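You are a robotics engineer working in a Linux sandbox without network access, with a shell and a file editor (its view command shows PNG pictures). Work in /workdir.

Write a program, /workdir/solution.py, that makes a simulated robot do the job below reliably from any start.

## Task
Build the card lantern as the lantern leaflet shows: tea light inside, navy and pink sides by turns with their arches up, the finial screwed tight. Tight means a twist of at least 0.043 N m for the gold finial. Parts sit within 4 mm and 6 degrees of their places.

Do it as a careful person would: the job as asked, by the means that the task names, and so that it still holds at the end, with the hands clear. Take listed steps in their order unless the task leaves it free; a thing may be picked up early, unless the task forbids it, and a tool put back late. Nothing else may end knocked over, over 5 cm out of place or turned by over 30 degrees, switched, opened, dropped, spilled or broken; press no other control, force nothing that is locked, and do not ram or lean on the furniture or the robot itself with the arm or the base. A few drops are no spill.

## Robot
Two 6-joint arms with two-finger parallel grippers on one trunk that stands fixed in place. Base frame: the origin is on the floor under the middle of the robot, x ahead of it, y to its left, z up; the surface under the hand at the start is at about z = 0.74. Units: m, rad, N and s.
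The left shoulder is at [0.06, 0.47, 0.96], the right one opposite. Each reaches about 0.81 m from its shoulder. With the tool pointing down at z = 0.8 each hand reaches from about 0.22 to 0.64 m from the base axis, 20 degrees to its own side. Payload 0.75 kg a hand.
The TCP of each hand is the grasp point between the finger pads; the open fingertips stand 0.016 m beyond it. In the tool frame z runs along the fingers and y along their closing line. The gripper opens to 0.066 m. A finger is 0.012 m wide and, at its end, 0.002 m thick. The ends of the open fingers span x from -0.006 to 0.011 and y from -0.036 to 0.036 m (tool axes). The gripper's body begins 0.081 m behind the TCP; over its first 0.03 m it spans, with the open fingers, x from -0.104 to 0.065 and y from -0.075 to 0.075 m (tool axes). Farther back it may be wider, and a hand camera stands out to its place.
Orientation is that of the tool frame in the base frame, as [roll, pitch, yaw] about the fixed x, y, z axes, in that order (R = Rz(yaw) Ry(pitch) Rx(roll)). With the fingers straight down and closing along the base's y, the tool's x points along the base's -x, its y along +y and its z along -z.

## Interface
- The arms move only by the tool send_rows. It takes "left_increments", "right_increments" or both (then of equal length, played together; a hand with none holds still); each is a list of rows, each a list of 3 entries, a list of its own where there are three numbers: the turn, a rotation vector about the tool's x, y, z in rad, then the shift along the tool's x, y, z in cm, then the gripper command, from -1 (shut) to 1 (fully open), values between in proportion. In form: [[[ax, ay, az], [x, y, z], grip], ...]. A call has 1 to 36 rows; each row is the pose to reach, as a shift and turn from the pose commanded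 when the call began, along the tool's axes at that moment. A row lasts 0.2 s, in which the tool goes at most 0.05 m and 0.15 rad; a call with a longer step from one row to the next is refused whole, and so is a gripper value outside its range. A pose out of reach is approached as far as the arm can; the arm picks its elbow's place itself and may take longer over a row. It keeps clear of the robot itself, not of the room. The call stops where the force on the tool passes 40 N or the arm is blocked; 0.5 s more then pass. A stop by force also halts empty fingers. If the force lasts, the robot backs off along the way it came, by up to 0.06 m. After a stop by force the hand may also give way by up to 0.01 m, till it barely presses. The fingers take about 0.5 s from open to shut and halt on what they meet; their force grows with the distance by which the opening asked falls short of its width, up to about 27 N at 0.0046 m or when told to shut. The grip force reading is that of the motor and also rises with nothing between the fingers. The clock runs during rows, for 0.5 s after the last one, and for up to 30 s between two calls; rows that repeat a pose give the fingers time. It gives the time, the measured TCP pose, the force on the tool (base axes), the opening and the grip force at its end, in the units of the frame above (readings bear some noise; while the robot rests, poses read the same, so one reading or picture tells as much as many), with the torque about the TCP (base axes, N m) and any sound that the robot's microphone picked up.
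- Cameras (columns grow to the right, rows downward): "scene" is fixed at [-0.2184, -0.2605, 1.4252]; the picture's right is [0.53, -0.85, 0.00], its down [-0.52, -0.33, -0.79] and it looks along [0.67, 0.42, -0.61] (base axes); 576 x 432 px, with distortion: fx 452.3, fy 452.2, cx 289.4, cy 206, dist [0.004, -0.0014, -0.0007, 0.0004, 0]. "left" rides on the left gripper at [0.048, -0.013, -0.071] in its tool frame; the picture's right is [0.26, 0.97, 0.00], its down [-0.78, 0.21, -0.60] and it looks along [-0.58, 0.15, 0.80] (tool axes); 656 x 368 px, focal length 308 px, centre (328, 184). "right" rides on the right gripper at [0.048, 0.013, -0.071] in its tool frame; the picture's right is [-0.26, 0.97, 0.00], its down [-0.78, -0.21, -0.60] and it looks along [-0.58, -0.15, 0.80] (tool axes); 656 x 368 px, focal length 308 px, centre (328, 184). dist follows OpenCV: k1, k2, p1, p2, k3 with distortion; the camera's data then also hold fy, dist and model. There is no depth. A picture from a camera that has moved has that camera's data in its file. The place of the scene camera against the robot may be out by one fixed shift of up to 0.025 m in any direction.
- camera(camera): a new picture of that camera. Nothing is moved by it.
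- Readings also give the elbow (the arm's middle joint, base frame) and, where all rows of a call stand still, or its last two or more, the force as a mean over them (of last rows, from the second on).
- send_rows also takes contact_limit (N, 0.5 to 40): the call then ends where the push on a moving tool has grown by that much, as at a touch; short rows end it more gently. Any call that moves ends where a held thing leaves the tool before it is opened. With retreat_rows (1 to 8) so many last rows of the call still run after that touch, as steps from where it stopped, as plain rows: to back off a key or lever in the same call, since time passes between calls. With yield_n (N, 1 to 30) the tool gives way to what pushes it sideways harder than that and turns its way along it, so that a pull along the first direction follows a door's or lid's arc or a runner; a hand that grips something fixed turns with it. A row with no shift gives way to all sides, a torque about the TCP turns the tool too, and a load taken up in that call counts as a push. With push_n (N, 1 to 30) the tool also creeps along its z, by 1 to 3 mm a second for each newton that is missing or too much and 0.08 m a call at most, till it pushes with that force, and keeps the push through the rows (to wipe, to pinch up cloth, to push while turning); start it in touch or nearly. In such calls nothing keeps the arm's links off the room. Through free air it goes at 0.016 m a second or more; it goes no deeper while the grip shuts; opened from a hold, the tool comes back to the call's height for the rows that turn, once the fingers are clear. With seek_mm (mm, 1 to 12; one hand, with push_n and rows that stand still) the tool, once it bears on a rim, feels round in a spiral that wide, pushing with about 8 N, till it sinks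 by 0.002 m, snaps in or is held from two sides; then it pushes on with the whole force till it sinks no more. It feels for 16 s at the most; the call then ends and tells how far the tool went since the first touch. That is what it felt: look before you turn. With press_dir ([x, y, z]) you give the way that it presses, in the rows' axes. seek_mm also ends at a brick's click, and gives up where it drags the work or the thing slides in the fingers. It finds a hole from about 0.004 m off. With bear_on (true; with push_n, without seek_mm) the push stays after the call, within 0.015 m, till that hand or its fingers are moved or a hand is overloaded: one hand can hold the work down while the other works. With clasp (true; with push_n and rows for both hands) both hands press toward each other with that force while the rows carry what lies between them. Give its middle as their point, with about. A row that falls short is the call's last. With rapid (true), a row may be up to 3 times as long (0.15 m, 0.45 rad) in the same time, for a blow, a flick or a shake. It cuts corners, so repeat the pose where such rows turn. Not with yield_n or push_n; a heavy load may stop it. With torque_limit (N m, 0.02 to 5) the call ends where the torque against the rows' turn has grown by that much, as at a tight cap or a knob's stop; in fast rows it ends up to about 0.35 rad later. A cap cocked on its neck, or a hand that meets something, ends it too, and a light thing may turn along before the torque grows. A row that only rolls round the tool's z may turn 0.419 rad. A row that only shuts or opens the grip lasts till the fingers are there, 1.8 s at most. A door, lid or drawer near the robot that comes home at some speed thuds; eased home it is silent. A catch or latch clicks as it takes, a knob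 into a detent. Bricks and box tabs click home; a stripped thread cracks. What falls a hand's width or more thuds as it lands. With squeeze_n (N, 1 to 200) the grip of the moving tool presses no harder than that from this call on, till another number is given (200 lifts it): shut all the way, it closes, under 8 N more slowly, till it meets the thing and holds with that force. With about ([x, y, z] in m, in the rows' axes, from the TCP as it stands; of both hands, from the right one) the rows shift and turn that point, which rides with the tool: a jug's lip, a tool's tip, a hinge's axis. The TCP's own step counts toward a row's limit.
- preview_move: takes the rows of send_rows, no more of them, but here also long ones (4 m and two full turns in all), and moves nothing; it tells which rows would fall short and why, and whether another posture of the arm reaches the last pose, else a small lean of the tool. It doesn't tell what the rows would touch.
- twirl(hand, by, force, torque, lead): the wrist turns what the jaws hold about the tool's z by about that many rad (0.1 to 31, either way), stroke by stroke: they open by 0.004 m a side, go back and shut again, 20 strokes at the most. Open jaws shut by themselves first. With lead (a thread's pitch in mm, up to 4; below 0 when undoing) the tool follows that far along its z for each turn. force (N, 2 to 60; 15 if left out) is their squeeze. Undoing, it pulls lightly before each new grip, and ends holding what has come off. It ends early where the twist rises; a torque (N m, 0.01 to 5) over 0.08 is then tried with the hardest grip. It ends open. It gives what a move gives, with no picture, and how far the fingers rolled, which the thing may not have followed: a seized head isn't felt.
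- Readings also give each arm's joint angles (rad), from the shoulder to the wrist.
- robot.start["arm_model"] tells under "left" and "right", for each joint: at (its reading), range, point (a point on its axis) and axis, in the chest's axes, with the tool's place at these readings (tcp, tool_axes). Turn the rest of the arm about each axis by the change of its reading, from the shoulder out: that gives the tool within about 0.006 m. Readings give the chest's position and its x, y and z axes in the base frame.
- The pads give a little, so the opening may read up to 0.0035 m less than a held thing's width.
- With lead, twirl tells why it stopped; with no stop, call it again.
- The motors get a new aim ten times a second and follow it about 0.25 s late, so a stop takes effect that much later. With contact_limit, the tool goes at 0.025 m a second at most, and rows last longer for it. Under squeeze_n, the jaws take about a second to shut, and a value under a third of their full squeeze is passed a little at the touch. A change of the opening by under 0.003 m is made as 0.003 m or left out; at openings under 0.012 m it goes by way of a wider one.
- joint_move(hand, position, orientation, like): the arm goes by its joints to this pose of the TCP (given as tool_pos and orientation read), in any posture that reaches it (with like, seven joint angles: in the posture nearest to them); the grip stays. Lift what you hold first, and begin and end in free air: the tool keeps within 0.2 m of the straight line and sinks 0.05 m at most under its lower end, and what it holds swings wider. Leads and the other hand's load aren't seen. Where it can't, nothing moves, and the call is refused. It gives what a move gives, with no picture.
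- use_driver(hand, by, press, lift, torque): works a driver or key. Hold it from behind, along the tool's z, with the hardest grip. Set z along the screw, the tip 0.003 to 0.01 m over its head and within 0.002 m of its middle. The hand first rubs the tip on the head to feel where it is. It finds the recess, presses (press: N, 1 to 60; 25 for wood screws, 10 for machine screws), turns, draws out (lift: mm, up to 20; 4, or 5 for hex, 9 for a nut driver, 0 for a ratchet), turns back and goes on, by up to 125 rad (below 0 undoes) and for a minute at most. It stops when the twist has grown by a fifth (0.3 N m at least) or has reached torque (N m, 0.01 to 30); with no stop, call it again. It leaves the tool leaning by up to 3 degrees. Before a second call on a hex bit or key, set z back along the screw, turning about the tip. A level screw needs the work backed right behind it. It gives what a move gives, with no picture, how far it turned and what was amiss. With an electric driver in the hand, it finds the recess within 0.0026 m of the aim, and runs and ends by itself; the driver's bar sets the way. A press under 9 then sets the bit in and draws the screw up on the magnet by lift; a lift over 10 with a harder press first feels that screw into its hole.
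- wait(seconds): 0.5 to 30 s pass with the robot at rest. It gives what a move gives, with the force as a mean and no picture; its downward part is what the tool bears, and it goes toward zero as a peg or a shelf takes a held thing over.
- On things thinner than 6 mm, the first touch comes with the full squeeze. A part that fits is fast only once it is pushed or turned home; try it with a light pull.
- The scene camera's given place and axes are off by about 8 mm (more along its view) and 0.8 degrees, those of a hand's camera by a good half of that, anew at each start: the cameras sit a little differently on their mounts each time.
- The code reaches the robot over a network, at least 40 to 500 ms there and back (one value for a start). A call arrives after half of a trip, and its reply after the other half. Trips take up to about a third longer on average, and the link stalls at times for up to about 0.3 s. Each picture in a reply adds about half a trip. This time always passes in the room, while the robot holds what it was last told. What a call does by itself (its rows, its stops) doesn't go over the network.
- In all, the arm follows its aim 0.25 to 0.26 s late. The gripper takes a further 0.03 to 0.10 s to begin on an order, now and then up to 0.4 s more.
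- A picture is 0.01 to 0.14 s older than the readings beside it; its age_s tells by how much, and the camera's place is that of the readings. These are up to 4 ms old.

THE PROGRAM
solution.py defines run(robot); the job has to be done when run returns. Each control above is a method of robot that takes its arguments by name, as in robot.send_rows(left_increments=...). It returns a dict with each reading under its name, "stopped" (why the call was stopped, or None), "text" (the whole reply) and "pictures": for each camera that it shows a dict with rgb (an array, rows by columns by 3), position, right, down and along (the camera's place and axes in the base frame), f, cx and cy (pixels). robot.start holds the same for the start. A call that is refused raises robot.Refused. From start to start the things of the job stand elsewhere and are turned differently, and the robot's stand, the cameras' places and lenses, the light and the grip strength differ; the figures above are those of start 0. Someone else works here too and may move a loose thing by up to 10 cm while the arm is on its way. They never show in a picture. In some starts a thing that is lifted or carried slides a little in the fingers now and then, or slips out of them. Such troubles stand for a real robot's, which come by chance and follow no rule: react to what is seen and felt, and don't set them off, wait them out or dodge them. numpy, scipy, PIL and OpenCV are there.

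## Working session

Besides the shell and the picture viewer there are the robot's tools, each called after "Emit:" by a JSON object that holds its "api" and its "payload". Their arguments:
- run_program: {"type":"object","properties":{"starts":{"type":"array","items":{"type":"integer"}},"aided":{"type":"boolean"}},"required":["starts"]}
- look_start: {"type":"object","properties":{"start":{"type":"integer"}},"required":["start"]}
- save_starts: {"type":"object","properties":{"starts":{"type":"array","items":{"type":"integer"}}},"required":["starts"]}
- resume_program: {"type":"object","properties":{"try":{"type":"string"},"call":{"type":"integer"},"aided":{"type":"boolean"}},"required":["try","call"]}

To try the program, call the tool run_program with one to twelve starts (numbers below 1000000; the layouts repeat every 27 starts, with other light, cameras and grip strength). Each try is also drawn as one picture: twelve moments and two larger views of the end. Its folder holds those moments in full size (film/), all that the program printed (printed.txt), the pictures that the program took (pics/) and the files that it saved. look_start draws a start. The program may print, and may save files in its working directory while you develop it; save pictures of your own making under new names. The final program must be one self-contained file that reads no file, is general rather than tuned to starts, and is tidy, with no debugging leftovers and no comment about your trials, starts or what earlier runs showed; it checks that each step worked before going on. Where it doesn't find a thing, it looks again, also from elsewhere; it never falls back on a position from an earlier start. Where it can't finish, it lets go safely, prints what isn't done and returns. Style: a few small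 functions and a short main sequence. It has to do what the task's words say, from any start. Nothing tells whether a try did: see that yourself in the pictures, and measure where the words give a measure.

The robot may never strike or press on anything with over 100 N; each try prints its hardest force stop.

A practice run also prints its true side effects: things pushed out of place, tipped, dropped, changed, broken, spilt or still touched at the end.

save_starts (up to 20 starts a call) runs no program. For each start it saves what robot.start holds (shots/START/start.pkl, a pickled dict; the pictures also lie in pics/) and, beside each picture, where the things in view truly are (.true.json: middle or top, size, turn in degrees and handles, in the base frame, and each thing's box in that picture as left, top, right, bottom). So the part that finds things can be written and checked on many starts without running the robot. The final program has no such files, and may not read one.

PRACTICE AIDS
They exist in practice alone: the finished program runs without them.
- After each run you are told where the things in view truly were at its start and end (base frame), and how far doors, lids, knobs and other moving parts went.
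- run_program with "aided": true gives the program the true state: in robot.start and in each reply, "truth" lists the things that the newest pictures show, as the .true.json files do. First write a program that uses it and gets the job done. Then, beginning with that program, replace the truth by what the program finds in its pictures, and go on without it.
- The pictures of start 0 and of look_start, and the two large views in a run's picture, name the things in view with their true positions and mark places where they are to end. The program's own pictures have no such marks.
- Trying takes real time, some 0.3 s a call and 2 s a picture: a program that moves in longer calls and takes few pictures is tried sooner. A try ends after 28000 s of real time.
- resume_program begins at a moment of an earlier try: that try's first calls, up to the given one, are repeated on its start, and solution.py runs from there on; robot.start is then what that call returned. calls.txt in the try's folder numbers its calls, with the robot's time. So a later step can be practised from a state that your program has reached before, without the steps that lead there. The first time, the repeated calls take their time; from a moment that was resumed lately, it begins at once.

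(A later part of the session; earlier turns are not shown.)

```bash
cd /workdir; cat src/6_hands.py
```

```text
# -------------------------------------------------------------------- handling

class Handling:
    """How a kind of part is handled.

    It has grasps and pairs of grasps for a handover, with their costs; a symmetry; the fingers' width on it and round
    it; the height by which it is lifted from its rest, and the heights between which it is led to its place.
    """

    def __init__(self, grasps, folds, width, opening, lift, heights=(0, 30), swaps=()):
        self.pairs = sorted([*[(cost, G, G) for cost, G in grasps], *swaps], key=lambda pair: pair[0])
        self.turns = [rz(2 * np.pi * k / folds) for k in range(folds)]
        self.width, self.opening, self.lift, self.heights = width, opening, lift, heights

    def holds(self, arm):
        return max(self.width - 4.5, 0.15) < arm.opening < self.width + 2


def pinch(point, azimuth, tilt):
    """The tool pose that has the middle of the pads at a point."""
    return shift(*point) @ pointing(azimuth, tilt) @ shift(z=-6)


def deep(point, azimuth, tilt):
    """A pinch above a point that has the lowest corner of the fingertips at its height."""
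    return pinch(np.add(point, [0, 0, 10 * np.cos(tilt * DEG) + 8.5 * np.sin(tilt * DEG)]), azimuth, tilt)


def stray(thing, T, F=EYE):
    """How far a thing is from the pose T, in mm and degrees along the axes F of that pose."""
    return untwist(inv(T @ F) @ thing.pose() @ F) / doubt(1, 1)


def look(arm, thing, also=()):
    """Measures the board, the plinth, a thing and others in one picture; tells whether that thing was seen."""
    picture, world, aside = arm.picture(), arm.world, thing.parent is arm.world.board
    picture.measure(world.board)
    if not picture.measure(world.plinth, 0.75 if aside else 0.5, not aside) and picture.lacks(world.plinth):
        find(arm, world.plinth)
        raise Trouble('the plinth has been moved')
    return [picture.measure(t) for t in (thing, *also)][0]


def jolted(thing, mm, degrees):
    """Allows for a loose thing's having slid."""
    thing.world.loosen(thing.index, doubt([mm, mm, 0], [0, 0, degrees]), 1)


def shaken(things):
    """Allows for the wobble of parts that sit at their places, and for the plinth's having slid."""
    for thing in things:
        thing.world.loosen(thing.index, doubt([0.15, 0.15, 0.05], [1.8, 1.8, 1.5]) if thing.shape is POST
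                           else doubt([1, 1, 0.4], [0.3, 0.3, 2]))
    jolted(things[0].world.plinth, 0.5, 0.4)


def awkwardness(arm, room, T, opening, rise):
    """The cost of coming to a tool pose along the fingers and leaving it upward; infinite if it cannot be done."""
    q = arm.reach(T)
    ways = q is not None and [arm.line(T, end, q, 20) for end in (T @ shift(z=-40), shift(z=rise) @ T)]
    if not ways or not all(ways):
        return np.inf
    postures = [q, *ways[0], ways[1][-1]]
    gap = min(room.gap(Bulk(arm.parts(p, opening))) for p in postures)
    return max(strain(p) for p in postures) + max(8 - gap, 0) ** 2 / 12 if gap > 1.5 else np.inf


def lift(thing, way):
    return way.lift if thing.parent is thing.world.board else way.heights[1]


def choose(world, things, goal, way):
    """The cheapest plan for a goal on the plinth: the thing, and (arm, grasp, turn) at its rest and at the goal."""
    rooms = {(arm, thing): surroundings(arm, [thing], False) for arm, thing in product(world.arms, things)}
    (low, high), least, plan = way.heights, 30, None

    def turned(arm, thing, T, G, rise):
        costs = [awkwardness(arm, rooms[arm, thing], T @ turn @ G, way.opening, rise) for turn in way.turns]
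        return min(costs), (arm, G, way.turns[np.argmin(costs)])

    for (extra, G, H), arm in product(way.pairs, world.arms):
        if extra < least:
            last = arm if G is H else partner(arm)
            more, end = turned(last, things[0], world.plinth.pose() @ goal @ shift(z=low), H, high - low)
            for thing in things if extra + more < least else ():
                cost, start = turned(arm, thing, thing.pose(), G, lift(thing, way))
                if extra + more + cost < least:
                    least, plan = extra + more + cost, (thing, start, end)
    if plan is None:
        raise Trouble(f'there is no way to take the {things[0].name}')
    trace('plan', (least, *plan), goal)
    return plan


def grab(arm, thing, G, way):
    """Goes to a grasp and shuts the fingers, which turns the thing flat between them; checks the hold."""
    arm.go(thing.pose() @ G, 5)
    arm.settle(thing.pose() @ G)
    arm.fingers(0)
    trace('grab', thing.name, arm.opening)
    if not way.holds(arm):
        back_off(arm, way.opening)
        raise Trouble(f'the {thing.name} is not between the fingers')
    error = untwist(inv(arm.pose()) @ thing.pose() @ G) * [1, 0, 1, 0, 1, 0]
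    arm.pads.attach(arm, EYE, doubt([1.5, 0.3, 1.5], [1, 2, 1]))
    thing.attach(arm.pads, twist(error) @ inv(G), doubt(0.05, 0.05))
    arm.held = thing


def take_up(arm, thing, G, way):
    """Grabs the thing and lifts it clear; lets go again if it sticks."""
    thing.source, rise = (thing.parent, thing.local()), lift(thing, way)
    grab(arm, thing, G, way)
    start = arm.pose()
    arm.go(shift(z=20) @ start, 3, False)
    jolted(arm.world.board, 0.4, 0.07)
    trace('lifted', (arm.pose() - start)[:3, 3])
    if (arm.pose() - start)[2, 3] < 7:
        arm.go(start, 5, False)
        thing.put_back()
        back_off(arm, way.opening)
        raise Trouble(f'the {thing.name} sticks')
    arm.go(shift(z=rise) @ start, 4, False)


def back_off(arm, opening, distance=40):
    arm.held = None
    arm.fingers(opening)
    arm.go(arm.pose() @ shift(z=-distance), 5)


def overviews(arm):
    """Takes pictures of the board from several sides."""
    for x, y, azimuth, tilt, distance in ((-20, 30, 30, 0, 300), (-20, 30, 80, 10, 230), (-20, 30, 50, 35, 230),
                                          (-20, 30, -10, 5, 250), (-70, 200, 15, 5, 290)):
        poses = [arm.world.board.pose() @ shift(x, y * arm.sign) @ pointing(-azimuth * arm.sign, tilt)
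                 @ shift(*-apply(HAND_CAMERA[arm.side], (distance + far) * unit(np.array([0, -0.15, 1]))))
                 for far in (0, 40, 80)]
        for q in map(arm.reach, poses):
            if q is not None and surroundings(arm, other=False).gap(body(arm, q)) > 30:
                travel(arm, q)
                yield arm.picture()
                break


def find(arm, thing):
    """Searches for a thing that is not where it was, first from here and then from elsewhere."""
    def pictures():
        yield arm.picture()
        arm.go(shift(z=70) @ arm.pose(), 20)
        if not arm.held:
            arm.fingers(66)
        yield arm.picture()
        for eye in (arm, partner(arm)):
            yield from overviews(eye)

    for picture in pictures():
        picture.measure(arm.world.board)
        if picture.spot(thing) or picture.measure(thing, 0.6):
            return
    raise Trouble(f'the {thing.name} is nowhere to be seen')


def pick(world, thing, goal, way):
    """Lifts the thing from wherever it lies by now, and keeps the plan for setting it."""
    arm, confirmed = world.arms[1], False
    for _ in range(5):
        if not thing.parent:
            find(arm, thing)
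        _, (arm, G, turn), world.plan = choose(world, [thing], goal, way)
        thing.turn(turn)
        expected = thing.pose()
        arm.fingers(way.opening)
        travel(arm, arm.reach(expected @ G @ shift(z=-40)))
        if not look(arm, thing) and not confirmed:
            find(arm, thing)
            confirmed = norm(stray(thing, expected)[:3]) < 3
        elif norm(stray(thing, expected)) < 15:
            return take_up(arm, thing, G, way)
    raise Trouble(f'the {thing.name} is not seen well enough')


def hand_over(giver, G, way):
    """Passes the held thing to the other hand, which takes it from the opposite side."""
    world, thing, taker, given = giver.world, giver.held, partner(giver), inv(giver.hold())
    turn = min(way.turns, key=lambda R: (R @ G)[:, 2] @ given[:, 2])
    room = Bulk(world.placed([thing]) + [(ROOM, world.board.pose())])

    def cost(T):
        postures = [(arm, arm.reach(T @ grasp @ shift(z=-z)))
                    for arm, grasp in ((giver, given), (taker, turn @ G)) for z in (0, 50)]
        if any(q is None for _, q in postures):
            return np.inf
        return sum(strain(q) + 0.1 * norm(q[3:]) + max(30 - room.gap(body(arm, q)), 0) for arm, q in postures)

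    places = [shift(x, y, z) @ rz((yaw - 90 * giver.sign - heading(given[:, 2])) * DEG)
              for x, y, z, yaw in product((330, 370, 410), (-50, 0, 50), (880, 930), (-15, 0, 15))]
    travel(giver, giver.reach(min(places, key=cost) @ given))
    inspect(giver, taker)
    taker.fingers(way.opening + 6)
    travel(taker, taker.reach(thing.pose() @ turn @ G @ shift(z=-50)), False)
    grab(taker, thing, turn @ G, way)
    thing.turn(turn)
    back_off(giver, way.opening + 6, 50)


def fetch(world, thing, goal, way):
    """Gets the thing into the hand that is to set it; gives that arm and the goal turned to suit."""
    if thing.parent not in [*world.named('roof'), *(arm.pads for arm in world.arms)]:
        pick(world, thing, goal, way)
    arm, G, turn = world.plan
    if partner(arm).held:
        hand_over(partner(arm), G, way)
    return arm, goal @ turn


def inspect(arm, eye, also=(), clear=None):
    """Measures anew how the thing lies in the fingers, with the hand's own camera or the other one."""
    for again, slip in enumerate((1, 3, 6)):
        arm.world.loosen(arm.pads.index, slip * doubt([0.7, 0.1, 0.7], [0.3, 1.5, 0.3]), 1)
        if eye is not arm:
            station([eye], [arm.held, *also], clear, again)
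        if look(eye, arm.held, also):
            return
    raise Trouble(f'the {arm.held.name} is not seen in the fingers')


def guide(arm, steps, hold=None):
    """Leads the held thing through (pose, force) steps."""
    hold, q, path = arm.hold() if hold is None else hold, arm.q, []
    for T, force in steps:
        q = arm.reach(T @ inv(hold), q)
        if q is None:
            raise Trouble(f'the {arm.side} arm cannot reach its aim')
        path.append(q + arm.exert(q, hold[:3, 3], force))
    arm.drive(path, False)


def carry(arm, T, step=5.):
    arm.go(T @ inv(arm.hold()), step)


def sweep(arm, poses):
    """The room that the arm takes up now and with the held thing at these poses."""
    postures = [arm.reach(T @ inv(arm.hold())) for T in poses]
    return Bulk([part for q in [arm.q, *postures] for part in arm.parts(q)])


def release(arm, opening, goal, sigmas):
    """Relaxes, lets go of a thing that sits at its goal and draws back along the fingers."""
    world, thing = arm.world, arm.held
    world.fuse(world.plinth, thing, goal, np.diag((sigmas + doubt([0.3, 0.3, 1], 0.5)) ** -2), np.zeros(6))
    arm.send([arm.chain.tool(arm.q - arm.chain.sag(arm.q))] * 2)
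    thing.attach(world.plinth, goal, sigmas)
    back_off(arm, opening)


def verify(eye, thing, also=()):
    """Checks in a picture, if need be from elsewhere, that a thing which was let go sits at its place."""
    for again in range(3):
        if again:
            thing.world.loosen(thing.index, doubt([1, 1, 3], 1), 1)
            eye = station(thing.world.arms, [thing], None, True)
        seen = look(eye, thing, also)
        off = stray(thing, thing.parent.pose() @ thing.rest)
        trace('VERIFY', thing.name, seen, off, fmt(thing.world.plinth.local()))
        if seen and norm(off[:3]) < 2.5 and norm(off[3:5]) < 4:
            return
    raise Trouble(f'the {thing.name} does not sit at its place')
```

```bash
cd /workdir; cat src/7_steps.py src/8_main.py
```

```text
# ------------------------------------------------------------------- the steps

DOWN, FREE = np.array([0, 0, -1.]), np.zeros(3)
BY_THE_SIDES = Handling([(0.04 * tilt, pinch((0, 0, 15.5), 0, tilt) @ shift(-2, 0, -5)) for tilt in (20, 30, 40)],
                        18, 37, 60, 40)
BY_THE_SHAFT = Handling([(0.16 * (height - 38) + 0.02 * abs(tilt - 42), pinch((-1.5, 0, height), azimuth, tilt))
                         for azimuth, height, tilt in product((90, 270), (38, 46, 58), (28, 35, 42, 50, 58, 66))],
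                        3, 14, 26, 32,
                        swaps=[(4 + 0.02 * abs(tilt - 44), pinch((-1.5, 0, 100), azimuth, 50), pinch((-1.5, 0, 38), -azimuth, tilt))
                               for azimuth, tilt in product((90, 270), (42, 50, 58))])
BY_THE_TOP = Handling([(0.02 * tilt + 2 * (y < 0), pinch((0, y, 92), 90, tilt)) for y in (6, -15) for tilt in range(20, 71, 10)],
                      2, 2, 14, 25, (34, 120),
                      swaps=[(4 + 0.04 * abs(a - 50) + 0.04 * abs(b - 40), pinch((0, -15, 92), 90, a), pinch((0, -15, 92), 90, b))
                             for a, b in product(range(30, 71, 10), repeat=2) if a + b >= 90])
BY_THE_WALL = Handling([(0.02 * tilt + height + 3, deep((44.15, -2 * np.sin(azimuth * DEG), height), azimuth, tilt))
                        for azimuth, height, tilt in product((90, 270), (-3, 2), (20, 30, 40, 50, 58, 66))], 6, 29.5, 42, 30)
BY_THE_BOSS = Handling([(0.02 * tilt, deep((0, -1, 39), 90, tilt)) for tilt in range(20, 71, 10)], 6, 25.8, 42, 30)
BY_THE_BARREL = Handling([(0.1 * abs(tilt - 40), deep((0, 0, 2.8), 0, tilt)) for tilt in (30, 40, 50, 60)],
                         18, 22, 40, 30, (6, 25))


def upon(base, goal):
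    """A goal on the plinth as it lies on a part that sits a little off its own place."""
    return base.pose() @ inv(base.rest) @ goal


def feed(arm, T, force=2.):
    """Lowers the held thing to T in short stretches, so that it never presses hard; gives the height that is left."""
    height = stray(arm.held, T)[2]
    while height > -2:
        guide(arm, [(T @ shift(z=max(height - d, -1)), force * DOWN) for d in range(1, 6)])
        before, height = height, stray(arm.held, T)[2]
        trace(' feed', stray(arm.held, T))
        if height > before - 1 or height < 1:
            break
    return height


def set_tea_light(arm, goal):
    """Stirs the tea light into the plinth's recess."""
    world, light = arm.world, arm.held
    travel(arm, arm.reach(world.plinth.pose() @ goal @ shift(z=25) @ inv(arm.hold()) @ shift(z=-20)))
    inspect(arm, arm)
    T = world.plinth.pose() @ goal
    carry(arm, T @ shift(z=9))
    trace(' hover', stray(light, T))
    guide(arm, [(T @ shift(z=h), FREE) for h in (7, 5.5)] + [(T @ shift(*xy, 4), DOWN) for xy in [*ngon(1.3, 8), (0, 0)]])
    trace(' stir', stray(light, T))
    height = feed(arm, T, 1.)
    jolted(world.plinth, 1.5, 1)
    if height > 3:
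        arm.go(shift(z=25) @ arm.pose(), 3, False)
        raise Trouble('the tea light does not go into the recess')
    release(arm, 60, goal, doubt([0.7, 0.7, 2], [3, 3, 0.1]))
    verify(arm, light)


def set_post(arm, goal):
    """Dips the leaning post's low corner into the socket, pushes it into the socket's corner and stands it up."""
    world, post = arm.world, arm.held
    F = max((rz(a * DEG) for a in (60, 180, 300)), key=lambda R: abs((arm.hold() @ R)[1, 0]))

    def at(u, v, h, lean=11.):
        return world.plinth.pose() @ goal @ F @ shift(u, v, h) @ ry(lean * DEG) @ inv(F)

    def where():
        trace(' at', stray(post, at(0, 0, 0, 0), F))
        return stray(post, at(0, 0, 0, 0), F)

    def give_up():
        """Lifts the post, and has the other camera see how far it has slid through the fingers."""
        jolted(world.plinth, 3, 2.5)
        arm.go(shift(z=22) @ arm.pose(), 3, False)
        world.loosen(post.index, doubt([0, 0, 8], 0), 1)
        inspect(arm, partner(arm), (), sweep(arm, [at(0, 0, 0, 0), at(0, 0, 50)]))
        raise Trouble('the post does not go into its socket')

    travel(arm, arm.reach(at(-4.5, 0, 26) @ inv(arm.hold()) @ shift(z=-25)))
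    world.loosen(post.index, doubt([0, 0, 4], 0), 1)
    inspect(arm, arm)
    carry(arm, at(-4.5, 0, 21), 4)
    ahead = (at(0, 0, 0, 0) @ F)[:3, 0]
    guide(arm, [(at(-4.5, 0, h), f * DOWN) for h, f in ((19, 0), (17, 0), (15.5, 0), (14.5, 0), (14, 0.6), (14, 1.5))]
          + [(at(u, 0, 13.5), 1.5 * DOWN) for u in (-3, -1.5, 0)])
    for push in (0.8, 1.5, 2.3):
        u, _, h = where()[:3]
        if h > 17.5:
            give_up()
        if u > 1.8 or h < 11:
            break
        guide(arm, [(at(0, v, 13), 1.5 * DOWN + push * ahead) for v in (0, 1, 1, 0, -1, -1, 0)])
    u = where()[0]
    guide(arm, [(at(u, 0, 13 - 4 * f, 11 * (1 - f)), 2.5 * DOWN + (1 - f) * ahead) for f in np.linspace(0, 1, 10)])
    if where()[2] > 10.5 or feed(arm, world.plinth.pose() @ goal) > 3:
        give_up()
    jolted(world.plinth, 3, 2.5)
    release(arm, 26, goal, doubt([0.2, 0.2, 2], [1.5, 1.5, 2]))
    verify(arm, post)


def set_side(arm, goal):
    """Swings the card into the grooves like a door, one edge after the other, and rocks it down them."""
    world, card, eye = arm.world, arm.held, partner(arm)
    posts = [min(world.named('post'), key=lambda p: norm(p.local()[:3, 3] - apply(goal, [0, y, 0]))) for y in (26, -26)]

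    def at(across, along, h, angle=0.):
        """The card with the foot of its leading edge at this point."""
        return world.plinth.pose() @ goal @ shift(across, along, h) @ rz(angle * DEG) @ shift(0, -23, 0)

    def groove(post, h):
        across, along, _ = apply(inv(at(0, 23, 0)) @ post.pose(), [0, 0, h + 14])
        return across, abs(along) - 5.5

    def give_up(why):
        carry(arm, at(0, 23, 122))
        raise Trouble(f'the {card.name} {why}')

    def depth(height):
        """How deep the card's lower corners are in both grooves; they have to be at about this height."""
        shaken(posts)
        jolted(world.plinth, 1, 0.3)
        world.loosen(arm.pads.index, doubt([0.2, 0.05, 0.2], [0.2, 0.5, 0.2]), 1)
        seen = look(eye, card, posts)
        corners = apply(inv(at(0, 23, 0)) @ card.pose(), [[0, 23, 0], [0, -23, 0]])
        trace(' depth', seen, corners.ravel(), np.array([(abs(y) - groove(p, h)[1], groove(p, h)[0]) for p, (_, y, h) in zip(posts, corners)]).ravel())
        if corners[:, 2].max() > height + 13:
            give_up('is caught on a post')
        return seen * min(abs(y) - groove(post, h)[1] for post, (_, y, h) in zip(posts, corners))

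    def slide(top, end, rocking):
        phases = np.linspace(0, 1, 21 if rocking else 13)[1:]
        guide(arm, [(at(0, 23, -7) @ ry(rocking * min(2.8 / (h + 7), 3 * DEG) * np.sin(3 * np.pi * f)) @ shift(z=h + 7), FREE)
                    for f, h in zip(phases, top + (end - top) * phases)])

    out = np.sign(goal[:2, 0] @ goal[:2, 3])
    s = min((out, -out), key=lambda s: strain(arm.reach(at(0, 27, 122, 22 * s) @ inv(arm.hold()))) + 0.3 * (s != out))
    travel(arm, arm.reach(at(0, 16, 124, 22 * s) @ inv(arm.hold())))
    shaken(posts)
    inspect(arm, eye, posts, sweep(arm, [at(0, 23, h) for h in (120, 70, 32)]))
    n, mouth = groove(posts[0], 100)
    for h in (113, 92):
        carry(arm, at(n - s, min(16, mouth - 4), h, 22 * s), 3)
        trace(' door', stray(card, at(n - s, min(16, mouth - 4), h, 22 * s)))
    if stray(card, at(0, 23, 92))[2] > 9:
        give_up('is caught on a post')
    guide(arm, [(at(*door), FREE) for door in [(n - s, e, 92, 22 * s) for e in np.linspace(17, 25, 6)]
                + [(n + d * s, 25.5, 92, 22 * s) for d in np.linspace(-0.5, 2, 4)]
                + [(n + 2 * s * f, 27, 92, 22 * s * f) for f in (1 + np.cos(np.linspace(0, np.pi, 17))) / 2]
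                + [(n * (1 - f), 27 - 4 * f, 92 - 4 * f) for f in np.linspace(0, 1, 5)]])
    engaged, heights = depth(88), (88, 52, 32, 52, 32, 52, 32)
    for top, end in zip(heights, heights[1:]):
        slide(top, end, engaged < 1.3)
        engaged = depth(end)
        if end == 32 and engaged > 0.6:
            release(arm, 14, goal, doubt([0.3, 0.5, 12], 1))
            shaken(posts)
            return verify(eye, card, posts)
    give_up('does not go into its grooves')


def set_lid(arm, goal):
    """Lowers the ring onto the posts, or the roof into the ring, while the other hand's camera watches."""
    world, lid, eye = arm.world, arm.held, partner(arm)
    beneath = world.named('post' if lid.shape is RING else 'crown ring')

    def at(h, x=0., y=0.):
        return upon(world.plinth if lid.shape is RING else beneath[0], goal) @ shift(x, y, h)

    def watch():
        shaken(beneath)
        world.loosen(arm.pads.index, doubt(0.2, [0.2, 1, 0.2]), 1)
        look(eye, lid, beneath)
        trace(' lid', stray(lid, at(0)), fmt(arm.pads.local()))
        return stray(lid, at(0))

    travel(arm, arm.reach(at(34) @ inv(arm.hold())))
    shaken(beneath)
    if lid.shape is ROOF:
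        inspect(arm, arm, beneath)
    inspect(arm, eye, beneath, sweep(arm, [at(0), at(15)]))
    carry(arm, at(15), 3)
    watch()
    for h in (12, 10):
        carry(arm, at(h), 1)
    guide(arm, [(at(h), DOWN * (h < 8)) for h in (8.5, 7.5, 6.5, 5.5, 4.5, 4.5)])
    for radius in (1.5, 3, 0):
        off = watch()
        if off[2] < 5 and norm(off[3:5]) < 1.5:
            feed(arm, at(0), 1.5)
            release(arm, 42, goal, doubt([1, 1, 2], 1))
            shaken(beneath)
            return verify(eye, lid, beneath)
        if radius:
            guide(arm, [(at(5, *xy), DOWN) for xy in [*ngon(radius, 12), (radius, 0), (0, 0)]])
    carry(arm, at(25))
    raise Trouble(f'the {lid.name} does not go home')


class Screw:
    """Turns the finial on the roof's stud by swinging the hand round it."""

    def __init__(self, arm, goal):
        self.arm, self.world, self.goal = arm, arm.world, goal
        self.roof, self.finial = self.world.named('roof')[0], self.world.named('finial')[0]
        self.axis, self.hold = shift(*upon(self.roof, goal)[:3, 3]), arm.hold() if arm.held else inv(self.world.plan[1])
        arc = {heading(goal[:, 0]): arm.reach(self.at(heading(goal[:, 0]), 0) @ inv(self.hold))}
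        for _ in range(26):
            cost, angle, q = min(self.further(end + step, arc[end]) for end, step in ((min(arc), -5), (max(arc), 5)))
            if cost < 3:
                arc[angle] = q
        if len(arc) < 6:
            raise Trouble('the hand has no room to turn the finial')
        self.first, self.last, self.posture = max(arc), min(arc), arc[max(arc)]

    def further(self, angle, near):
        """The strain of swinging on from a posture to this angle, the angle, and the posture there."""
        low, high = [self.arm.reach(self.at(angle, h) @ inv(self.hold), near) for h in (0, 24)]
        cost = max(strain(low), strain(high))
        return cost if cost < 3 and np.abs(low - near).max() < 0.3 else np.inf, angle, low

    def at(self, angle, h):
        return self.axis @ shift(z=h) @ rz(angle * DEG)

    def height(self):
        return (inv(upon(self.roof, self.goal)) @ self.finial.pose())[2, 3]

    def swing(self, a, b, force, step=7.5, sink=0.):
        guide(self.arm, [(self.at(x, self.height() - sink), force * DOWN)
                         for x in np.linspace(a, b, int(abs(a - b) / step) + 2)[1:]], self.hold)

    def watch(self, centre=True):
        """Measures the roof and the finial; gives the roof's heading."""
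        shaken([self.roof])
        jolted(self.world.plinth, 0.5, 1 if centre else 4)
        look(self.arm, self.roof, [self.finial])
        if centre:
            self.axis, self.hold = shift(*upon(self.roof, self.goal)[:3, 3]), self.arm.hold() if self.arm.held else self.hold
        trace(' screw', True, '%.2f' % self.height(), fmt(inv(self.axis) @ self.finial.pose()), '%.1f' % (untwist(upon(self.roof, EYE))[5] / DEG))
        return heading(upon(self.roof, EYE)[:, 0])

    def start(self):
        """Sets the finial on the stud with a first stroke, and leaves it there."""
        arm = self.arm
        travel(arm, arm.reach(self.at(self.first, 24) @ inv(self.hold), self.posture))
        inspect(arm, arm, [self.roof])
        for h in (15, 12, 10.5):
            if h > 11:
                self.watch()
            carry(arm, self.at(self.first, h), 1 if h < 15 else 3)
        guide(arm, [(self.at(self.first, h), DOWN * (h < 8)) for h in (9.5, 8.5, 7.5, 6.5, 6, 6)])
        self.swing(self.first, self.last, 1.5, sink=0.5)
        self.world.loosen(arm.pads.index, doubt(0.4, [0.2, 1, 0.2]), 1)
        self.watch()
        if self.height() > 6.7 or norm((inv(self.axis) @ self.finial.pose())[:2, 3]) > 1.5:
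            arm.go(shift(z=20) @ arm.pose(), 3, False)
            raise Trouble('the finial does not take the thread')
        height, arm.held, self.hold = self.height(), None, inv(self.world.plan[1])
        self.finial.attach(self.roof, shift(z=BOSS_TOP), doubt([0.1, 0.1, 0.5], [0.5, 0.5, 0.1]))
        self.world.x[self.finial.index[2]] = height
        self.regrip(self.last)

    def rejoin(self):
        """Brings the open hand back round a finial that is on its thread."""
        self.arm.fingers(40)
        travel(self.arm, self.arm.reach(self.at(self.first, 30) @ inv(self.hold), self.posture))
        self.watch()
        self.arm.go(self.at(self.first, self.height()) @ inv(self.hold), 3)

    def regrip(self, angle):
        """Lets go, swings back from that angle and looks; gives the heading of the roof at rest."""
        self.arm.fingers(36)
        self.swing(angle, self.first, 0)
        self.world.loosen(self.finial.index, doubt([0, 0, 0.3], 0), 1)
        return self.watch()

    def run_down(self):
        """Screws with long strokes till less than a turn is left; the thread's pitch is 1 mm."""
        stroke = (self.first - self.last) / 360
        for turns in np.arange(0, 11, stroke):
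            if self.height() < 0.9:
                return
            if turns > 3 and self.height() > 5.5:
                self.finial.attach(self.world.plinth, inv(self.world.plinth.pose()) @ self.finial.pose(), doubt(0.5, 1))
                break
            self.arm.fingers(0)
            self.swing(self.first, self.last, 1)
            self.world.x[self.finial.index[2]] -= stroke
            self.regrip(self.last)
        back_off(self.arm, 40)
        raise Trouble('the finial does not go down the thread')

    def tighten(self):
        """Presses the lantern onto the mat and turns on in short steps, till the fingers slip or the plinth does.

        Either takes several times the twist that is asked for. The plinth's slip shows in the roof's heading.
        """
        rest = self.watch()
        for _ in range(int(640 / (self.first - self.last))):
            self.arm.fingers(0)
            angle, drag = self.first, 0
            while angle > self.last and drag < 6:
                before, angle = angle, max(angle - (12 if drag < 1.2 else 6), self.last)
                self.swing(before, angle, 3.5, 4)
                drag = rest - self.watch(False)
            rest = self.regrip(angle)
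            if drag >= 6 and self.height() < 0.5:
                break
        back_off(self.arm, 40)
        if self.height() > 0.5:
            raise Trouble('the finial does not seat')


def set_finial(arm, goal):
    travel(partner(arm), home(partner(arm)))
    screw = Screw(arm, goal)
    if arm.held:
        screw.start()
    else:
        screw.rejoin()
    screw.run_down()
    screw.tighten()

# --------------------------------------------------------------------- the job

STEPS = [('tea light', RECESS, BY_THE_SIDES, set_tea_light),
         *[('post', SOCKETS[k] @ shift(z=4), BY_THE_SHAFT, set_post) for k in (5, 4, 0, 3, 1, 2)],
         *[('navy side', SIDES[k], BY_THE_TOP, set_side) for k in (5, 3, 1)],
         *[('pink side', SIDES[k], BY_THE_TOP, set_side) for k in (0, 2, 4)],
         ('crown ring', CROWN, BY_THE_WALL, set_lid),
         ('roof', CROWN, BY_THE_BOSS, set_lid),
         ('finial', CROWN @ shift(z=BOSS_TOP), BY_THE_BARREL, set_finial)]


def lay_out(world, scene):
    """Finds the board roughly in the scene picture and enters the kit, with the parts that have holders in them."""
    camera = Node(world, None, frame(np.transpose([scene[axis] for axis in ('right', 'down', 'along')]),
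                                     1000 * np.array(scene['position'])), doubt(0, 0))
    board = world.board = Thing(world, 'board', BOARD, None, Picture(camera, scene).locate(), doubt([20, 20, 3], [0.1, 0.1, 1.5]))
    world.plinth = Thing(world, 'plinth', PLINTH, board, EYE, doubt([0.3, 0.3, 0.05], [0.02, 0.02, 0.2]))
    for T in STAND:
        Thing(world, 'post', POST, board, T, doubt([0.3, 0.3, 0.1], [1, 1, 2]))
    for T in RACK:
        Thing(world, 'side', CARD, board, T @ ry(-1.3 * DEG), doubt([0.5, 1, 0.1], [0.2, 1.5, 1]))
    Thing(world, 'crown ring', RING, board, RING_REST, doubt([1, 1, 0.2], [0.2, 0.2, 1]))
    for name, shape in (('roof', ROOF), ('tea light', TEA_LIGHT), ('finial', FINIAL)):
        Thing(world, name, shape)


def survey(world):
    """Looks the board over: finds the loose parts, tells the sides apart, and learns the arms' and cameras' errors."""
    votes = {card: np.zeros(len(PALETTE)) for card in world.named('side')}
    for arm in world.arms:
        arm.fingers(66)
        travel(arm, home(arm), False)
    for arm in world.arms:
        known = False
        for k, picture in enumerate(overviews(arm)):
            if k == 0:
                picture.fingertips()
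            known = picture.measure(world.plinth, 0.5 if known else 0.7) or known
            if known:
                picture.measure(world.board)
                for thing in world.things[1:]:
                    if thing in votes:
                        votes[thing] += np.bincount(picture.shows(thing), minlength=len(PALETTE))
                    elif not thing.parent:
                        picture.spot(thing)
        if not known:
            raise Trouble('the plinth is not seen')
        travel(arm, home(arm))
    for card, count in votes.items():
        card.name = 'navy side' if count[NAVY] > count[PINK] else 'pink side'
        trace(' colour', card.name, count)
    if len(world.named('navy side')) != 3:
        raise Trouble('the colours of the sides are not clear')


def recover(world, thing, way):
    """After a failure: a thing that has left the fingers is first looked for where it came from."""
    for arm in world.arms:
        if arm.held and not way.holds(arm):
            arm.held = None
            thing.put_back()


def assemble(world, name, goal, way, setter):
    """Fetches a part and sets it at its goal, in several goes if need be."""
    things = [t for t in world.named(name) if t.parent is not world.plinth]
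    thing = choose(world, things, goal, way)[0] if len(things) > 1 else things[0]
    for _ in range(6):
        try:
            return setter(*fetch(world, thing, goal, way))
        except Trouble as why:
            print(f'Once more, since {why}.')
            recover(world, thing, way)
    raise Trouble(f'the {name} could not be set')


def put_down(arm):
    """Sets what the hand still holds on a free patch of the mat."""
    world, room = arm.world, surroundings(arm, other=False)
    places = [world.board.pose() @ shift(x, y) @ rz(a * DEG)
              for x, y, a in product((-150, -110), range(-240, 241, 60), range(0, 360, 30))]

    def cost(T):
        q = arm.reach(T @ shift(z=25) @ inv(arm.hold()))
        return np.inf if q is None else strain(q) - room.gap(body(arm, q))

    T = min(places, key=cost)
    travel(arm, arm.reach(T @ shift(z=25) @ inv(arm.hold())))
    feed(arm, T, 1.)
    arm.held.attach(world.board, inv(world.board.pose()) @ T, doubt(2, 2))
    back_off(arm, min(arm.opening + 14, 66))


def clear_hands(world):
    for arm in sorted(world.arms, key=lambda a: not a.held):
        try:
            if arm.held:
                put_down(arm)
            travel(arm, home(arm))
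        except (Trouble, arm.robot.Refused) as why:
            print(f'The {arm.side} hand is not clear: {why}.')


def run(robot):
    world, todo = World(), list(STEPS)
    for side in ('left', 'right'):
        Arm(world, robot, side)
    lay_out(world, robot.start['pictures']['scene'])
    try:
        survey(world)
        while todo:
            assemble(world, *todo[0])
            todo.pop(0)
        print('The lantern is built.')
    except Exception as why:
        print(f'Stopped, since {why}. Not done: {", ".join(step[0] for step in todo)}.')
    clear_hands(world)
```

```bash
cd /workdir; grep -nE "PLAN|Once|VERIFY|spot|INJECT|Stopped|built" runs/042_start18/printed.txt | cut -c1-200 | tail -40; ls runs/042_start18 | head -30
```

```text
93:[68 154s] PLAN 2.1 post left [-1.  3. 43.] az -30 tilt 28 -> left [-1.  3. 43.] az -60 tilt 28
94:[68 154s] PLAN 2.1 post left [-1.  3. 43.] az -30 tilt 28 -> left [-1.  3. 43.] az -60 tilt 28
110:[88 200s] VERIFY post True [-0.03  0.01 -0.17  0.11 -0.05  0.34] [ 0.34  1.01 -0.04][ 0.05 -0.03  0.33]
112:[88 200s] PLAN 0.8 post left [-1.  5. 41.] az -30 tilt 58 -> left [-1.  5. 41.] az -60 tilt 58
113:[88 200s] PLAN 0.8 post left [-1.  5. 41.] az -30 tilt 58 -> left [-1.  5. 41.] az -60 tilt 58
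130:[106 239s] VERIFY post True [ 0.07  0.01 -0.47  0.29  0.17  0.12] [-1.05  0.07 -0.11][ 0.03 -0.06 -0.68]
132:[106 239s] PLAN 0.5 post left [-2. -3. 43.] az -90 tilt 28 -> left [-2. -3. 43.] az -60 tilt 28
133:[106 239s] PLAN 0.5 post left [-2. -3. 43.] az -90 tilt 28 -> left [-2. -3. 43.] az -60 tilt 28
148:[125 286s] VERIFY post True [-0.07 -0.02 -0.11  0.13 -0.03 -0.28] [ 3.5   0.07 -0.11][ 0.04 -0.06  0.29]
150:[125 286s] PLAN 0.5 post left [-2. -3. 43.] az 30 tilt 35 -> left [-2. -3. 43.] az -60 tilt 35
151:[125 286s] PLAN 0.5 post left [-2. -3. 43.] az 30 tilt 35 -> left [-2. -3. 43.] az -60 tilt 35
167:[144 324s] VERIFY post True [ 0.12  0.03  0.03 -1.01 -0.1   0.35] [ 4.09  0.27 -0.09][ 0.03 -0.05  0.98]
169:[144 324s] PLAN 0.2 post left [-2. -4. 42.] az 30 tilt 42 -> left [-2. -4. 42.] az -0 tilt 42
186:[165 368s] VERIFY post True [ 0.1   0.02 -0.02 -0.49 -0.    0.35] [ 3.86  0.77 -0.05][ 0.01 -0.05  0.34]
188:[165 368s] PLAN 0.9 navy side right [-0.  2. 97.] az 88 tilt 40 -> right [-0.  2. 97.] az 30 tilt 40
189:[165 368s] PLAN 0.9 navy side right [-0.  2. 97.] az 88 tilt 40 -> right [-0.  2. 97.] az 30 tilt 40
246:Once more, since the navy side does not go into its grooves.
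279:[212 480s] VERIFY navy side True [ 0.12 -0.11 -0.05 -0.15 -0.26 -0.86] [6.68 1.88 0.  ][-0.02 -0.05  2.66]
281:[212 480s] PLAN 1.0 navy side right [-0.  2. 97.] az 88 tilt 40 -> right [-0.  2. 97.] az 90 tilt 40
282:[212 480s] PLAN 1.0 navy side right [-0.  2. 97.] az 88 tilt 40 -> right [-0.  2. 97.] az 90 tilt 40
320:[237 538s] VERIFY navy side True [ 0.11  0.25  0.26 -0.15 -0.39  0.33] [6.91 1.63 0.02][-0.01 -0.04  2.9 ]
322:[237 538s] PLAN 4.8 navy side right [ -0. -20.  96.] az 88 tilt 50 -> left [ -0. -19.  97.] az -30 tilt 40
391:[279 643s] VERIFY navy side True [-0.03 -0.54  0.03  0.1  -0.07 -0.51] [7.   1.73 0.1 ][-0.01 -0.03  2.59]
393:[279 643s] PLAN 2.7 pink side right [-0.  0. 94.] az 89 tilt 70 -> right [-0.  0. 94.] az 90 tilt 70
394:[279 643s] PLAN 2.7 pink side right [-0.  0. 94.] az 89 tilt 70 -> right [-0.  0. 94.] az 90 tilt 70
432:[303 699s] VERIFY pink side True [-0.06 -0.15  0.56 -0.19 -0.15  1.08] [6.57 1.71 0.11][-0.01 -0.03  2.69]
434:[303 699s] PLAN 1.1 pink side right [-0.  1. 96.] az 88 tilt 50 -> right [-0.  1. 96.] az 30 tilt 50
435:[303 699s] PLAN 1.1 pink side right [-0.  1. 96.] az 88 tilt 50 -> right [-0.  1. 96.] az 30 tilt 50
492:Once more, since the pink side does not go into its grooves.
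526:[345 811s] VERIFY pink side True [ 0.13  0.25  0.7  -0.21 -0.19  0.04] [7.11 3.01 0.15][-0.   -0.01  2.28]
528:[345 811s] PLAN 4.5 pink side right [ -0. -20.  96.] az 89 tilt 50 -> left [ -0. -20.  96.] az -30 tilt 50
574:[382 909s] VERIFY pink side True [-0.18  0.18  1.17 -0.32  1.14  0.02] [6.42 2.8  0.13][-0.   -0.01  2.16]
576:[382 909s] PLAN 1.0 crown ring left [44.  5. 15.] az -90 tilt 30 -> left [44.  5. 15.] az -30 tilt 30
638:Once more, since the crown ring does not go home.
695:Once more, since the crown ring does not go home.
752:Once more, since the crown ring does not go home.
809:Once more, since the crown ring does not go home.
866:Once more, since the crown ring does not go home.
923:Once more, since the crown ring does not go home.
924:Stopped, since the crown ring could not be set. Not done: crown ring, roof, finial.
calls.txt
cp_held_1011.10.pkl
cp_held_1035.40.pkl
cp_held_1059.30.pkl
cp_held_127.70.pkl
cp_held_175.20.pkl
cp_held_218.90.pkl
cp_held_262.10.pkl
cp_held_300.50.pkl
cp_held_343.60.pkl
cp_held_386.90.pkl
cp_held_449.70.pkl
cp_held_496.10.pkl
cp_held_584.10.pkl
cp_held_660.50.pkl
cp_held_713.00.pkl
cp_held_780.00.pkl
cp_held_864.10.pkl
cp_held_93.10.pkl
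cp_held_930.00.pkl
cp_held_962.50.pkl
cp_held_98.10.pkl
cp_held_987.00.pkl
cp_navyside_479.80.pkl
cp_navyside_538.00.pkl
cp_navyside_643.30.pkl
cp_pinkside_699.00.pkl
cp_pinkside_811.40.pkl
cp_pinkside_909.30.pkl
cp_post_153.50.pkl
```

```bash
cd /workdir; sed -n 574,925p runs/042_start18/printed.txt | grep -E "lid|Once|station|crown ring 0" | cut -c1-200 | head -90; sed -n 576,640p runs/042_start18/printed.txt | cut -c1-160
```

```text
[385 920s]   fit l crown ring 0.98 m0 [-0.03 -0.45  0.11][ 0.01  0.   -0.06]
[392 938s] station right [ 0.73  0.55  1.34  0.16  0.96 -0.58] 1.8948139576859024
[394 942s]   fit r crown ring 0.87 m0 [-0.17  0.73 -0.55][ 0.07 -0.16 -0.13]
[396 945s]   fit r crown ring 0.89 m3 [ 0.51 -0.12 -0.24][ 0.09 -0.17  0.01]
[396 945s]  lid [ 0.27  0.5  15.16  0.27 -0.18 -0.08] [0.67 0.15 0.08][-0.24  0.11  0.23]
[400 951s]   fit r crown ring 0.88 m12 [ 0.16 -0.54  0.51][ 0.33  0.41 -0.14]
[400 951s]  lid [ 0.5  -0.49  6.39  0.41  0.61  0.11] [0.22 0.3  0.25][0.19 0.43 0.13]
[402 955s]   fit r crown ring 0.89 m3 [-0.07  0.01  0.33][ 0.47  0.33 -0.02]
[402 955s]  lid [0.92 0.12 6.29 0.4  0.58 0.13] [0.09 0.32 0.22][ 0.48  0.92 -0.02]
[404 960s]   fit r crown ring 0.90 m3 [-0.12  0.31 -0.27][0.   0.   0.03]
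[404 960s]  lid [-0.45 -0.88  6.7  -0.16  0.17  0.26] [0.45 0.22 0.23][ 0.46  0.91 -0.05]
Once more, since the crown ring does not go home.
[406 963s] station right [ 0.73  0.55  1.34  0.16  0.96 -0.58] 1.7409560949966836
[408 966s]   fit r crown ring 0.84 m1 [-0.29 -0.29 -0.3 ][0.09 0.03 0.08]
[410 969s]   fit r crown ring 0.87 m1 [ 0.25  0.06 -0.02][ 0.01 -0.05  0.08]
[410 969s]  lid [-1.97  0.72 16.31  0.1   0.24 -0.07] [0.39 0.21 0.45][ 0.36  1.01 -0.18]
[414 975s]   fit r crown ring 0.86 m10 [-0.05  0.01  0.75][ 0.88  0.52 -0.04]
[414 975s]  lid [ 0.25 -1.16  6.26  0.47  0.71  0.1 ] [0.05 0.26 0.3 ][ 0.82  1.89 -0.39]
[416 980s]   fit r crown ring 0.87 m6 [-0.04  0.2   0.69][ 0.38  0.32 -0.05]
[416 980s]  lid [ 0.96 -0.85  6.59  0.18  0.44  0.24] [-0.11  0.31 -0.01][ 1.12  2.27 -0.51]
[418 984s]   fit r crown ring 0.87 m4 [-0.15 -0.38 -0.1 ][ 0.3  -0.03  0.05]
[418 984s]  lid [ 1.55 -2.34  6.94  0.21  0.17  0.62] [-0.34  0.17  0.27][ 1.07  2.58 -0.54]
Once more, since the crown ring does not go home.
[420 988s] station right [ 0.73  0.55  1.34  0.16  0.96 -0.58] 1.7381332488223225
[422 990s]   fit r crown ring 0.85 m1 [0.   0.42 0.35][-0.14  0.15  0.02]
[424 994s]   fit r crown ring 0.87 m7 [ 0.13 -0.27 -0.76][ 0.12 -0.1   0.01]
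[424 994s]  lid [-1.52 -0.11 16.89 -0.23  0.11 -0.31] [0.08 0.24 0.53][ 1.1   2.56 -0.6 ]
[428 999s]   fit r crown ring 0.89 m1 [0.01 0.29 0.08][0.35 0.16 0.  ]
[428 999s]  lid [ 0.76 -0.87  6.15  0.24  0.45  0.17] [0.15 0.26 0.42][ 1.22  2.92 -0.66]
[430 1004s]   fit r crown ring 0.86 m11 [ 0.19 -0.03  0.76][0.52 0.08 0.02]
[430 1004s]  lid [ 1.61 -1.33  6.64  0.43  0.29  0.32] [-0.29  0.43  0.04][ 1.28  3.44 -0.72]
[432 1009s]   fit r crown ring 0.87 m4 [-0.25  0.29 -0.21][ 0.61  0.25 -0.08]
[432 1009s]  lid [ 2.16 -2.92  6.17  0.47  0.69  0.75] [-0.12  0.29  0.23][ 1.53  4.05 -0.77]
Once more, since the crown ring does not go home.
[434 1012s] station right [ 0.73  0.55  1.34  0.16  0.96 -0.58] 1.7399506142520456
[436 1015s]   fit r crown ring 0.83 m6 [-0.31 -0.45 -1.45][ 0.03  0.21 -0.03]
[438 1018s]   fit r crown ring 0.85 m20 [ 0.5  -0.07  1.18][-0.01 -0.1   0.05]
[438 1018s]  lid [ 0.33 -0.1  15.77 -0.16 -0.19  0.38] [-0.23  0.47  0.92][ 1.64  4.08 -0.86]
[442 1023s]   fit r crown ring 0.86 m5 [0.07 0.29 0.53][ 0.09 -0.07 -0.06]
[442 1023s]  lid [ 0.36 -1.32  7.05 -0.32  0.17  0.07] [-0.31  0.5   0.57][ 1.63  4.17 -0.78]
[444 1028s]   fit r crown ring 0.88 m2 [-0.02  0.12  0.25][ 0.23 -0.05  0.06]
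[444 1028s]  lid [ 0.34  0.23  6.61  0.13  0.11 -0.46] [-0.37  0.48  0.33][ 1.55  4.4  -0.81]
[446 1033s]   fit r crown ring 0.80 m24 [-0.41 -0.57 -0.25][1.43 0.55 0.18]
[446 1033s]  lid [ 1.55 -1.32  5.77  0.94  1.44  1.07] [-0.64  0.27  0.92][ 1.9   5.84 -1.22]
Once more, since the crown ring does not go home.
[448 1036s] station right [ 0.73  0.55  1.34  0.16  0.96 -0.58] 1.7430392247968425
[450 1038s]   fit r crown ring 0.84 m3 [0.27 0.61 0.82][ 0.08  0.04 -0.04]
[452 1042s]   fit r crown ring 0.88 m5 [ 0.04 -0.21 -0.6 ][0.   0.03 0.01]
[452 1042s]  lid [-1.75  1.28 14.2   0.05 -0.18 -0.37] [-0.54  0.4   0.54][ 1.97  5.93 -1.21]
[456 1048s]   fit r crown ring 0.88 m2 [ 0.1   0.23 -0.38][ 0.35 -0.03 -0.01]
[456 1048s]  lid [ 1.01 -0.88  6.37  0.13  0.27  0.32] [-0.35  0.45  0.68][ 1.95  6.27 -1.18]
[458 1052s]   fit r crown ring 0.87 m3 [0.21 0.06 0.3 ][ 0.35  0.05 -0.04]
[458 1052s]  lid [ 0.47 -0.66  6.61  0.54  0.32  0.22] [-0.57  0.64  0.56][ 2.02  6.63 -1.17]
[460 1057s]   fit r crown ring 0.87 m7 [-0.15 -0.43  0.23][0.72 0.1  0.02]
[460 1057s]  lid [ 0.23 -1.66  6.36  0.41  0.35  0.57] [-1.02  0.53  0.71][ 2.1   7.35 -1.23]
Once more, since the crown ring does not go home.
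[462 1060s] station right [ 0.73  0.55  1.34  0.16  0.96 -0.58] 1.7410712012529175
[464 1062s]   fit r crown ring 0.85 m0 [ 0.17 -0.05 -0.15][-0.15 -0.04  0.13]
[466 1066s]   fit r crown ring 0.90 m1 [-0.15 -0.12 -0.05][ 0.09 -0.05 -0.01]
[466 1066s]  lid [-1.91  0.68 14.98  0.09  0.09 -0.23] [-1.02  0.49  0.79][ 1.95  7.29 -1.29]
[470 1071s]   fit r crown ring 0.87 m1 [0.03 0.01 0.15][ 0.22  0.11 -0.09]
[470 1071s]  lid [0.82 0.29 6.18 0.33 0.54 0.33] [-1.14  0.54  0.76][ 2.09  7.51 -1.27]
[472 1076s]   fit r crown ring 0.87 m1 [ 0.06  0.24 -0.05][0.64 0.   0.15]
[472 1076s]  lid [ 0.51 -0.98  6.47  0.58  0.54  0.33] [-1.01  0.56  0.69][ 2.01  8.17 -1.39]
[474 1080s]   fit r crown ring 0.87 m2 [-0.08 -0.16 -0.2 ][0.64 0.06 0.03]
[474 1080s]  lid [ 2.07 -2.15  6.08  0.37  0.46  0.58] [-1.16  0.51  0.88][ 2.04  8.81 -1.43]
Once more, since the crown ring does not go home.
[382 909s] PLAN 1.0 crown ring left [44.  5. 15.] az -90 tilt 30 -> left [44.  5. 15.] az -30 tilt 30
[385 920s]   fit l board 0.95 m1 [ 0.57 -0.02  0.53][-0.02 -0.09  0.  ]
[385 920s]   fit l plinth 0.92 m2 [0.17 0.06 0.21][-0.08  0.05  0.21]
[385 920s]   fit l crown ring 0.98 m0 [-0.03 -0.45  0.11][ 0.01  0.   -0.06]
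[389 927s] grab crown ring 28.299999999999997
[390 929s] lifted [ 1.55  0.49 22.19]
[391 930s] CHECKPOINT held wall 1383 cpu 89 {'joint_move': 2, 'send_rows': 1158, 'camera': 110}
[392 938s] station right [ 0.73  0.55  1.34  0.16  0.96 -0.58] 1.8948139576859024
[394 942s]   fit r board 0.83 m3 [-0.92 -0.2  -0.45][-0.08  0.04  0.12]
[394 942s]   fit r plinth 0.66 m1 [ 0.09 -0.07  0.2 ][-0.04  0.02  0.02]
[394 942s]   fit r plinth 0.66 m1 [ 0.09 -0.08  0.2 ][-0.03  0.03  0.01]
[394 942s]   fit r crown ring 0.87 m0 [-0.17  0.73 -0.55][ 0.07 -0.16 -0.13]
[394 942s]   fit r post 0.77 m1 [-0.05 -0.21 -0.08][ 0.08  0.28 -0.39]
[394 942s]   fit r post 0.64 m0 [ 0.01 -0.   -0.07][ 0.28 -0.46 -0.06]
[394 942s]   fit r post 0.85 m0 [-0.   -0.01  0.02][ 0.08 -0.14 -0.22]
[394 942s]   fit r post 0.83 m0 [-0.04  0.05 -0.02][ 0.45 -0.77  0.29]
[394 942s]   fit r post 0.86 m0 [0.01 0.05 0.01][-0.1   0.2   0.27]
[394 942s]   fit r post 0.92 m0 [-0.01  0.04  0.04][-0.13  0.08  0.49]
[396 945s]   fit r board 0.71 m3 [0.16 0.14 0.04][ 0.04 -0.02 -0.05]
[396 945s]   fit r plinth 0.64 m2 [0.5  0.14 0.11][-0.01  0.02 -0.12]
[396 945s]   fit r plinth 0.62 m1 [0.53 0.07 0.13][-0.02  0.02 -0.16]
[396 945s]   fit r crown ring 0.89 m3 [ 0.51 -0.12 -0.24][ 0.09 -0.17  0.01]
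[396 945s]   fit r post 0.73 m2 [-0.04 -0.25 -0.08][ 0.04  0.42 -0.8 ]
[396 945s]   fit r post 0.77 m0 [-0.  0. -0.][ 0.1  -0.1  -0.21]
[396 945s]   fit r post 0.85 m0 [0.   0.02 0.01][ 0.1  -0.28 -0.22]
[396 945s]   fit r post 0.88 m0 [-0.    0.   -0.01][-0.72  1.02 -0.19]
[396 945s]   fit r post 0.88 m0 [ 0.01  0.05 -0.  ][-0.    0.33  0.35]
[396 945s]   fit r post 0.92 m0 [-0.02  0.04  0.03][-0.16  0.22  0.63]
[396 945s]  lid [ 0.27  0.5  15.16  0.27 -0.18 -0.08] [0.67 0.15 0.08][-0.24  0.11  0.23]
[400 951s]   fit r board 0.61 m3 [0.19 0.15 0.09][ 0.04 -0.02 -0.03]
[400 951s]   fit r plinth 0.67 m0 [0.2  0.08 0.06][ 0.   -0.   -0.01]
[400 951s]   fit r plinth 0.68 m0 [0.2  0.07 0.06][ 0.   -0.   -0.02]
[400 951s]   fit r crown ring 0.88 m12 [ 0.16 -0.54  0.51][ 0.33  0.41 -0.14]
[400 951s]   fit r post 0.82 m1 [-0.02 -0.15 -0.04][-0.2   0.04  0.02]
[400 951s]   fit r post 0.70 m0 [ 0. -0. -0.][ 0.16 -0.1   0.47]
[400 951s]   fit r post 0.87 m1 [ 0.01 -0.03  0.04][ 0.2  -0.29 -0.95]
[400 951s]   fit r post 0.67 m0 [-0.02  0.03 -0.  ][-0.37 -0.17 -0.1 ]
[400 951s]   fit r post 0.89 m0 [0.02 0.07 0.  ][-0.06  0.3   0.2 ]
[400 951s]   fit r post 0.91 m0 [-0.01  0.02  0.03][-0.17  0.2   0.49]
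[400 951s]  lid [ 0.5  -0.49  6.39  0.41  0.61  0.11] [0.22 0.3  0.25][0.19 0.43 0.13]
[402 955s]   fit r board 0.65 m0 [ 0.03 -0.01 -0.01][-0.   -0.01 -0.02]
[402 955s]   fit r plinth 0.71 m0 [-0.22 -0.17 -0.02][-0.   -0.01  0.07]
[402 955s]   fit r plinth 0.70 m0 [-0.21 -0.31 -0.01][ 0.   -0.   -0.06]
[402 955s]   fit r crown ring 0.89 m3 [-0.07  0.01  0.33][ 0.47  0.33 -0.02]
[402 955s]   fit r post 0.79 m0 [ 0.   -0.05 -0.02][ 0.64  0.38 -0.32]
[402 955s]   fit r post 0.92 m0 [ 0.01 -0.02  0.01][-0.12  0.39  0.32]
[402 955s]   fit r post 0.84 m0 [0.   0.01 0.02][ 0.1  -0.4  -0.27]
[402 955s]   fit r post 0.84 m1 [-0.02  0.03  0.  ][-0.48  0.93  1.27]
[402 955s]   fit r post 0.88 m0 [ 0.01  0.09 -0.01][0.01 0.4  0.52]
[402 955s]   fit r post 0.92 m0 [-0.01  0.01  0.02][-0.21  0.24  0.28]
[402 955s]  lid [0.92 0.12 6.29 0.4  0.58 0.13] [0.09 0.32 0.22][ 0.48  0.92 -0.02]
[404 960s]   fit r board 0.67 m0 [0.02 0.05 0.01][ 0.01 -0.01 -0.02]
[404 960s]   fit r plinth 0.68 m0 [ 0.04 -0.16  0.01][-0.01  0.01 -0.13]
[404 960s]   fit r plinth 0.68 m0 [ 0.05 -0.18  0.01][-0.01  0.01 -0.17]
[404 960s]   fit r crown ring 0.90 m3 [-0.12  0.31 -0.27][0.   0.   0.03]
[404 960s]   fit r post 0.77 m1 [-0.01 -0.18 -0.05][ 0.02  0.3  -0.53]
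[404 960s]   fit r post 0.75 m0 [-0.  0. -0.][ 0.31 -0.11 -0.3 ]
[404 960s]   fit r post 0.85 m0 [-0.01  0.06  0.01][ 0.07 -0.31 -0.35]
[404 960s]   fit r post 0.80 m0 [-0.01  0.01 -0.  ][-0.45 -0.4  -0.02]
[404 960s]   fit r post 0.87 m0 [ 0.01  0.01 -0.02][0.04 0.53 0.09]
[404 960s]   fit r post 0.92 m0 [-0.03  0.03  0.01][-0.15  0.21  0.31]
[404 960s]  lid [-0.45 -0.88  6.7  -0.16  0.17  0.26] [0.45 0.22 0.23][ 0.46  0.91 -0.05]
Once more, since the crown ring does not go home.
[405 962s] CHECKPOINT held wall 1445 cpu 96 {'joint_move': 2, 'send_rows': 1208, 'camera': 115}
[406 963s] station right [ 0.73  0.55  1.34  0.16  0.96 -0.58] 1.7409560949966836
```

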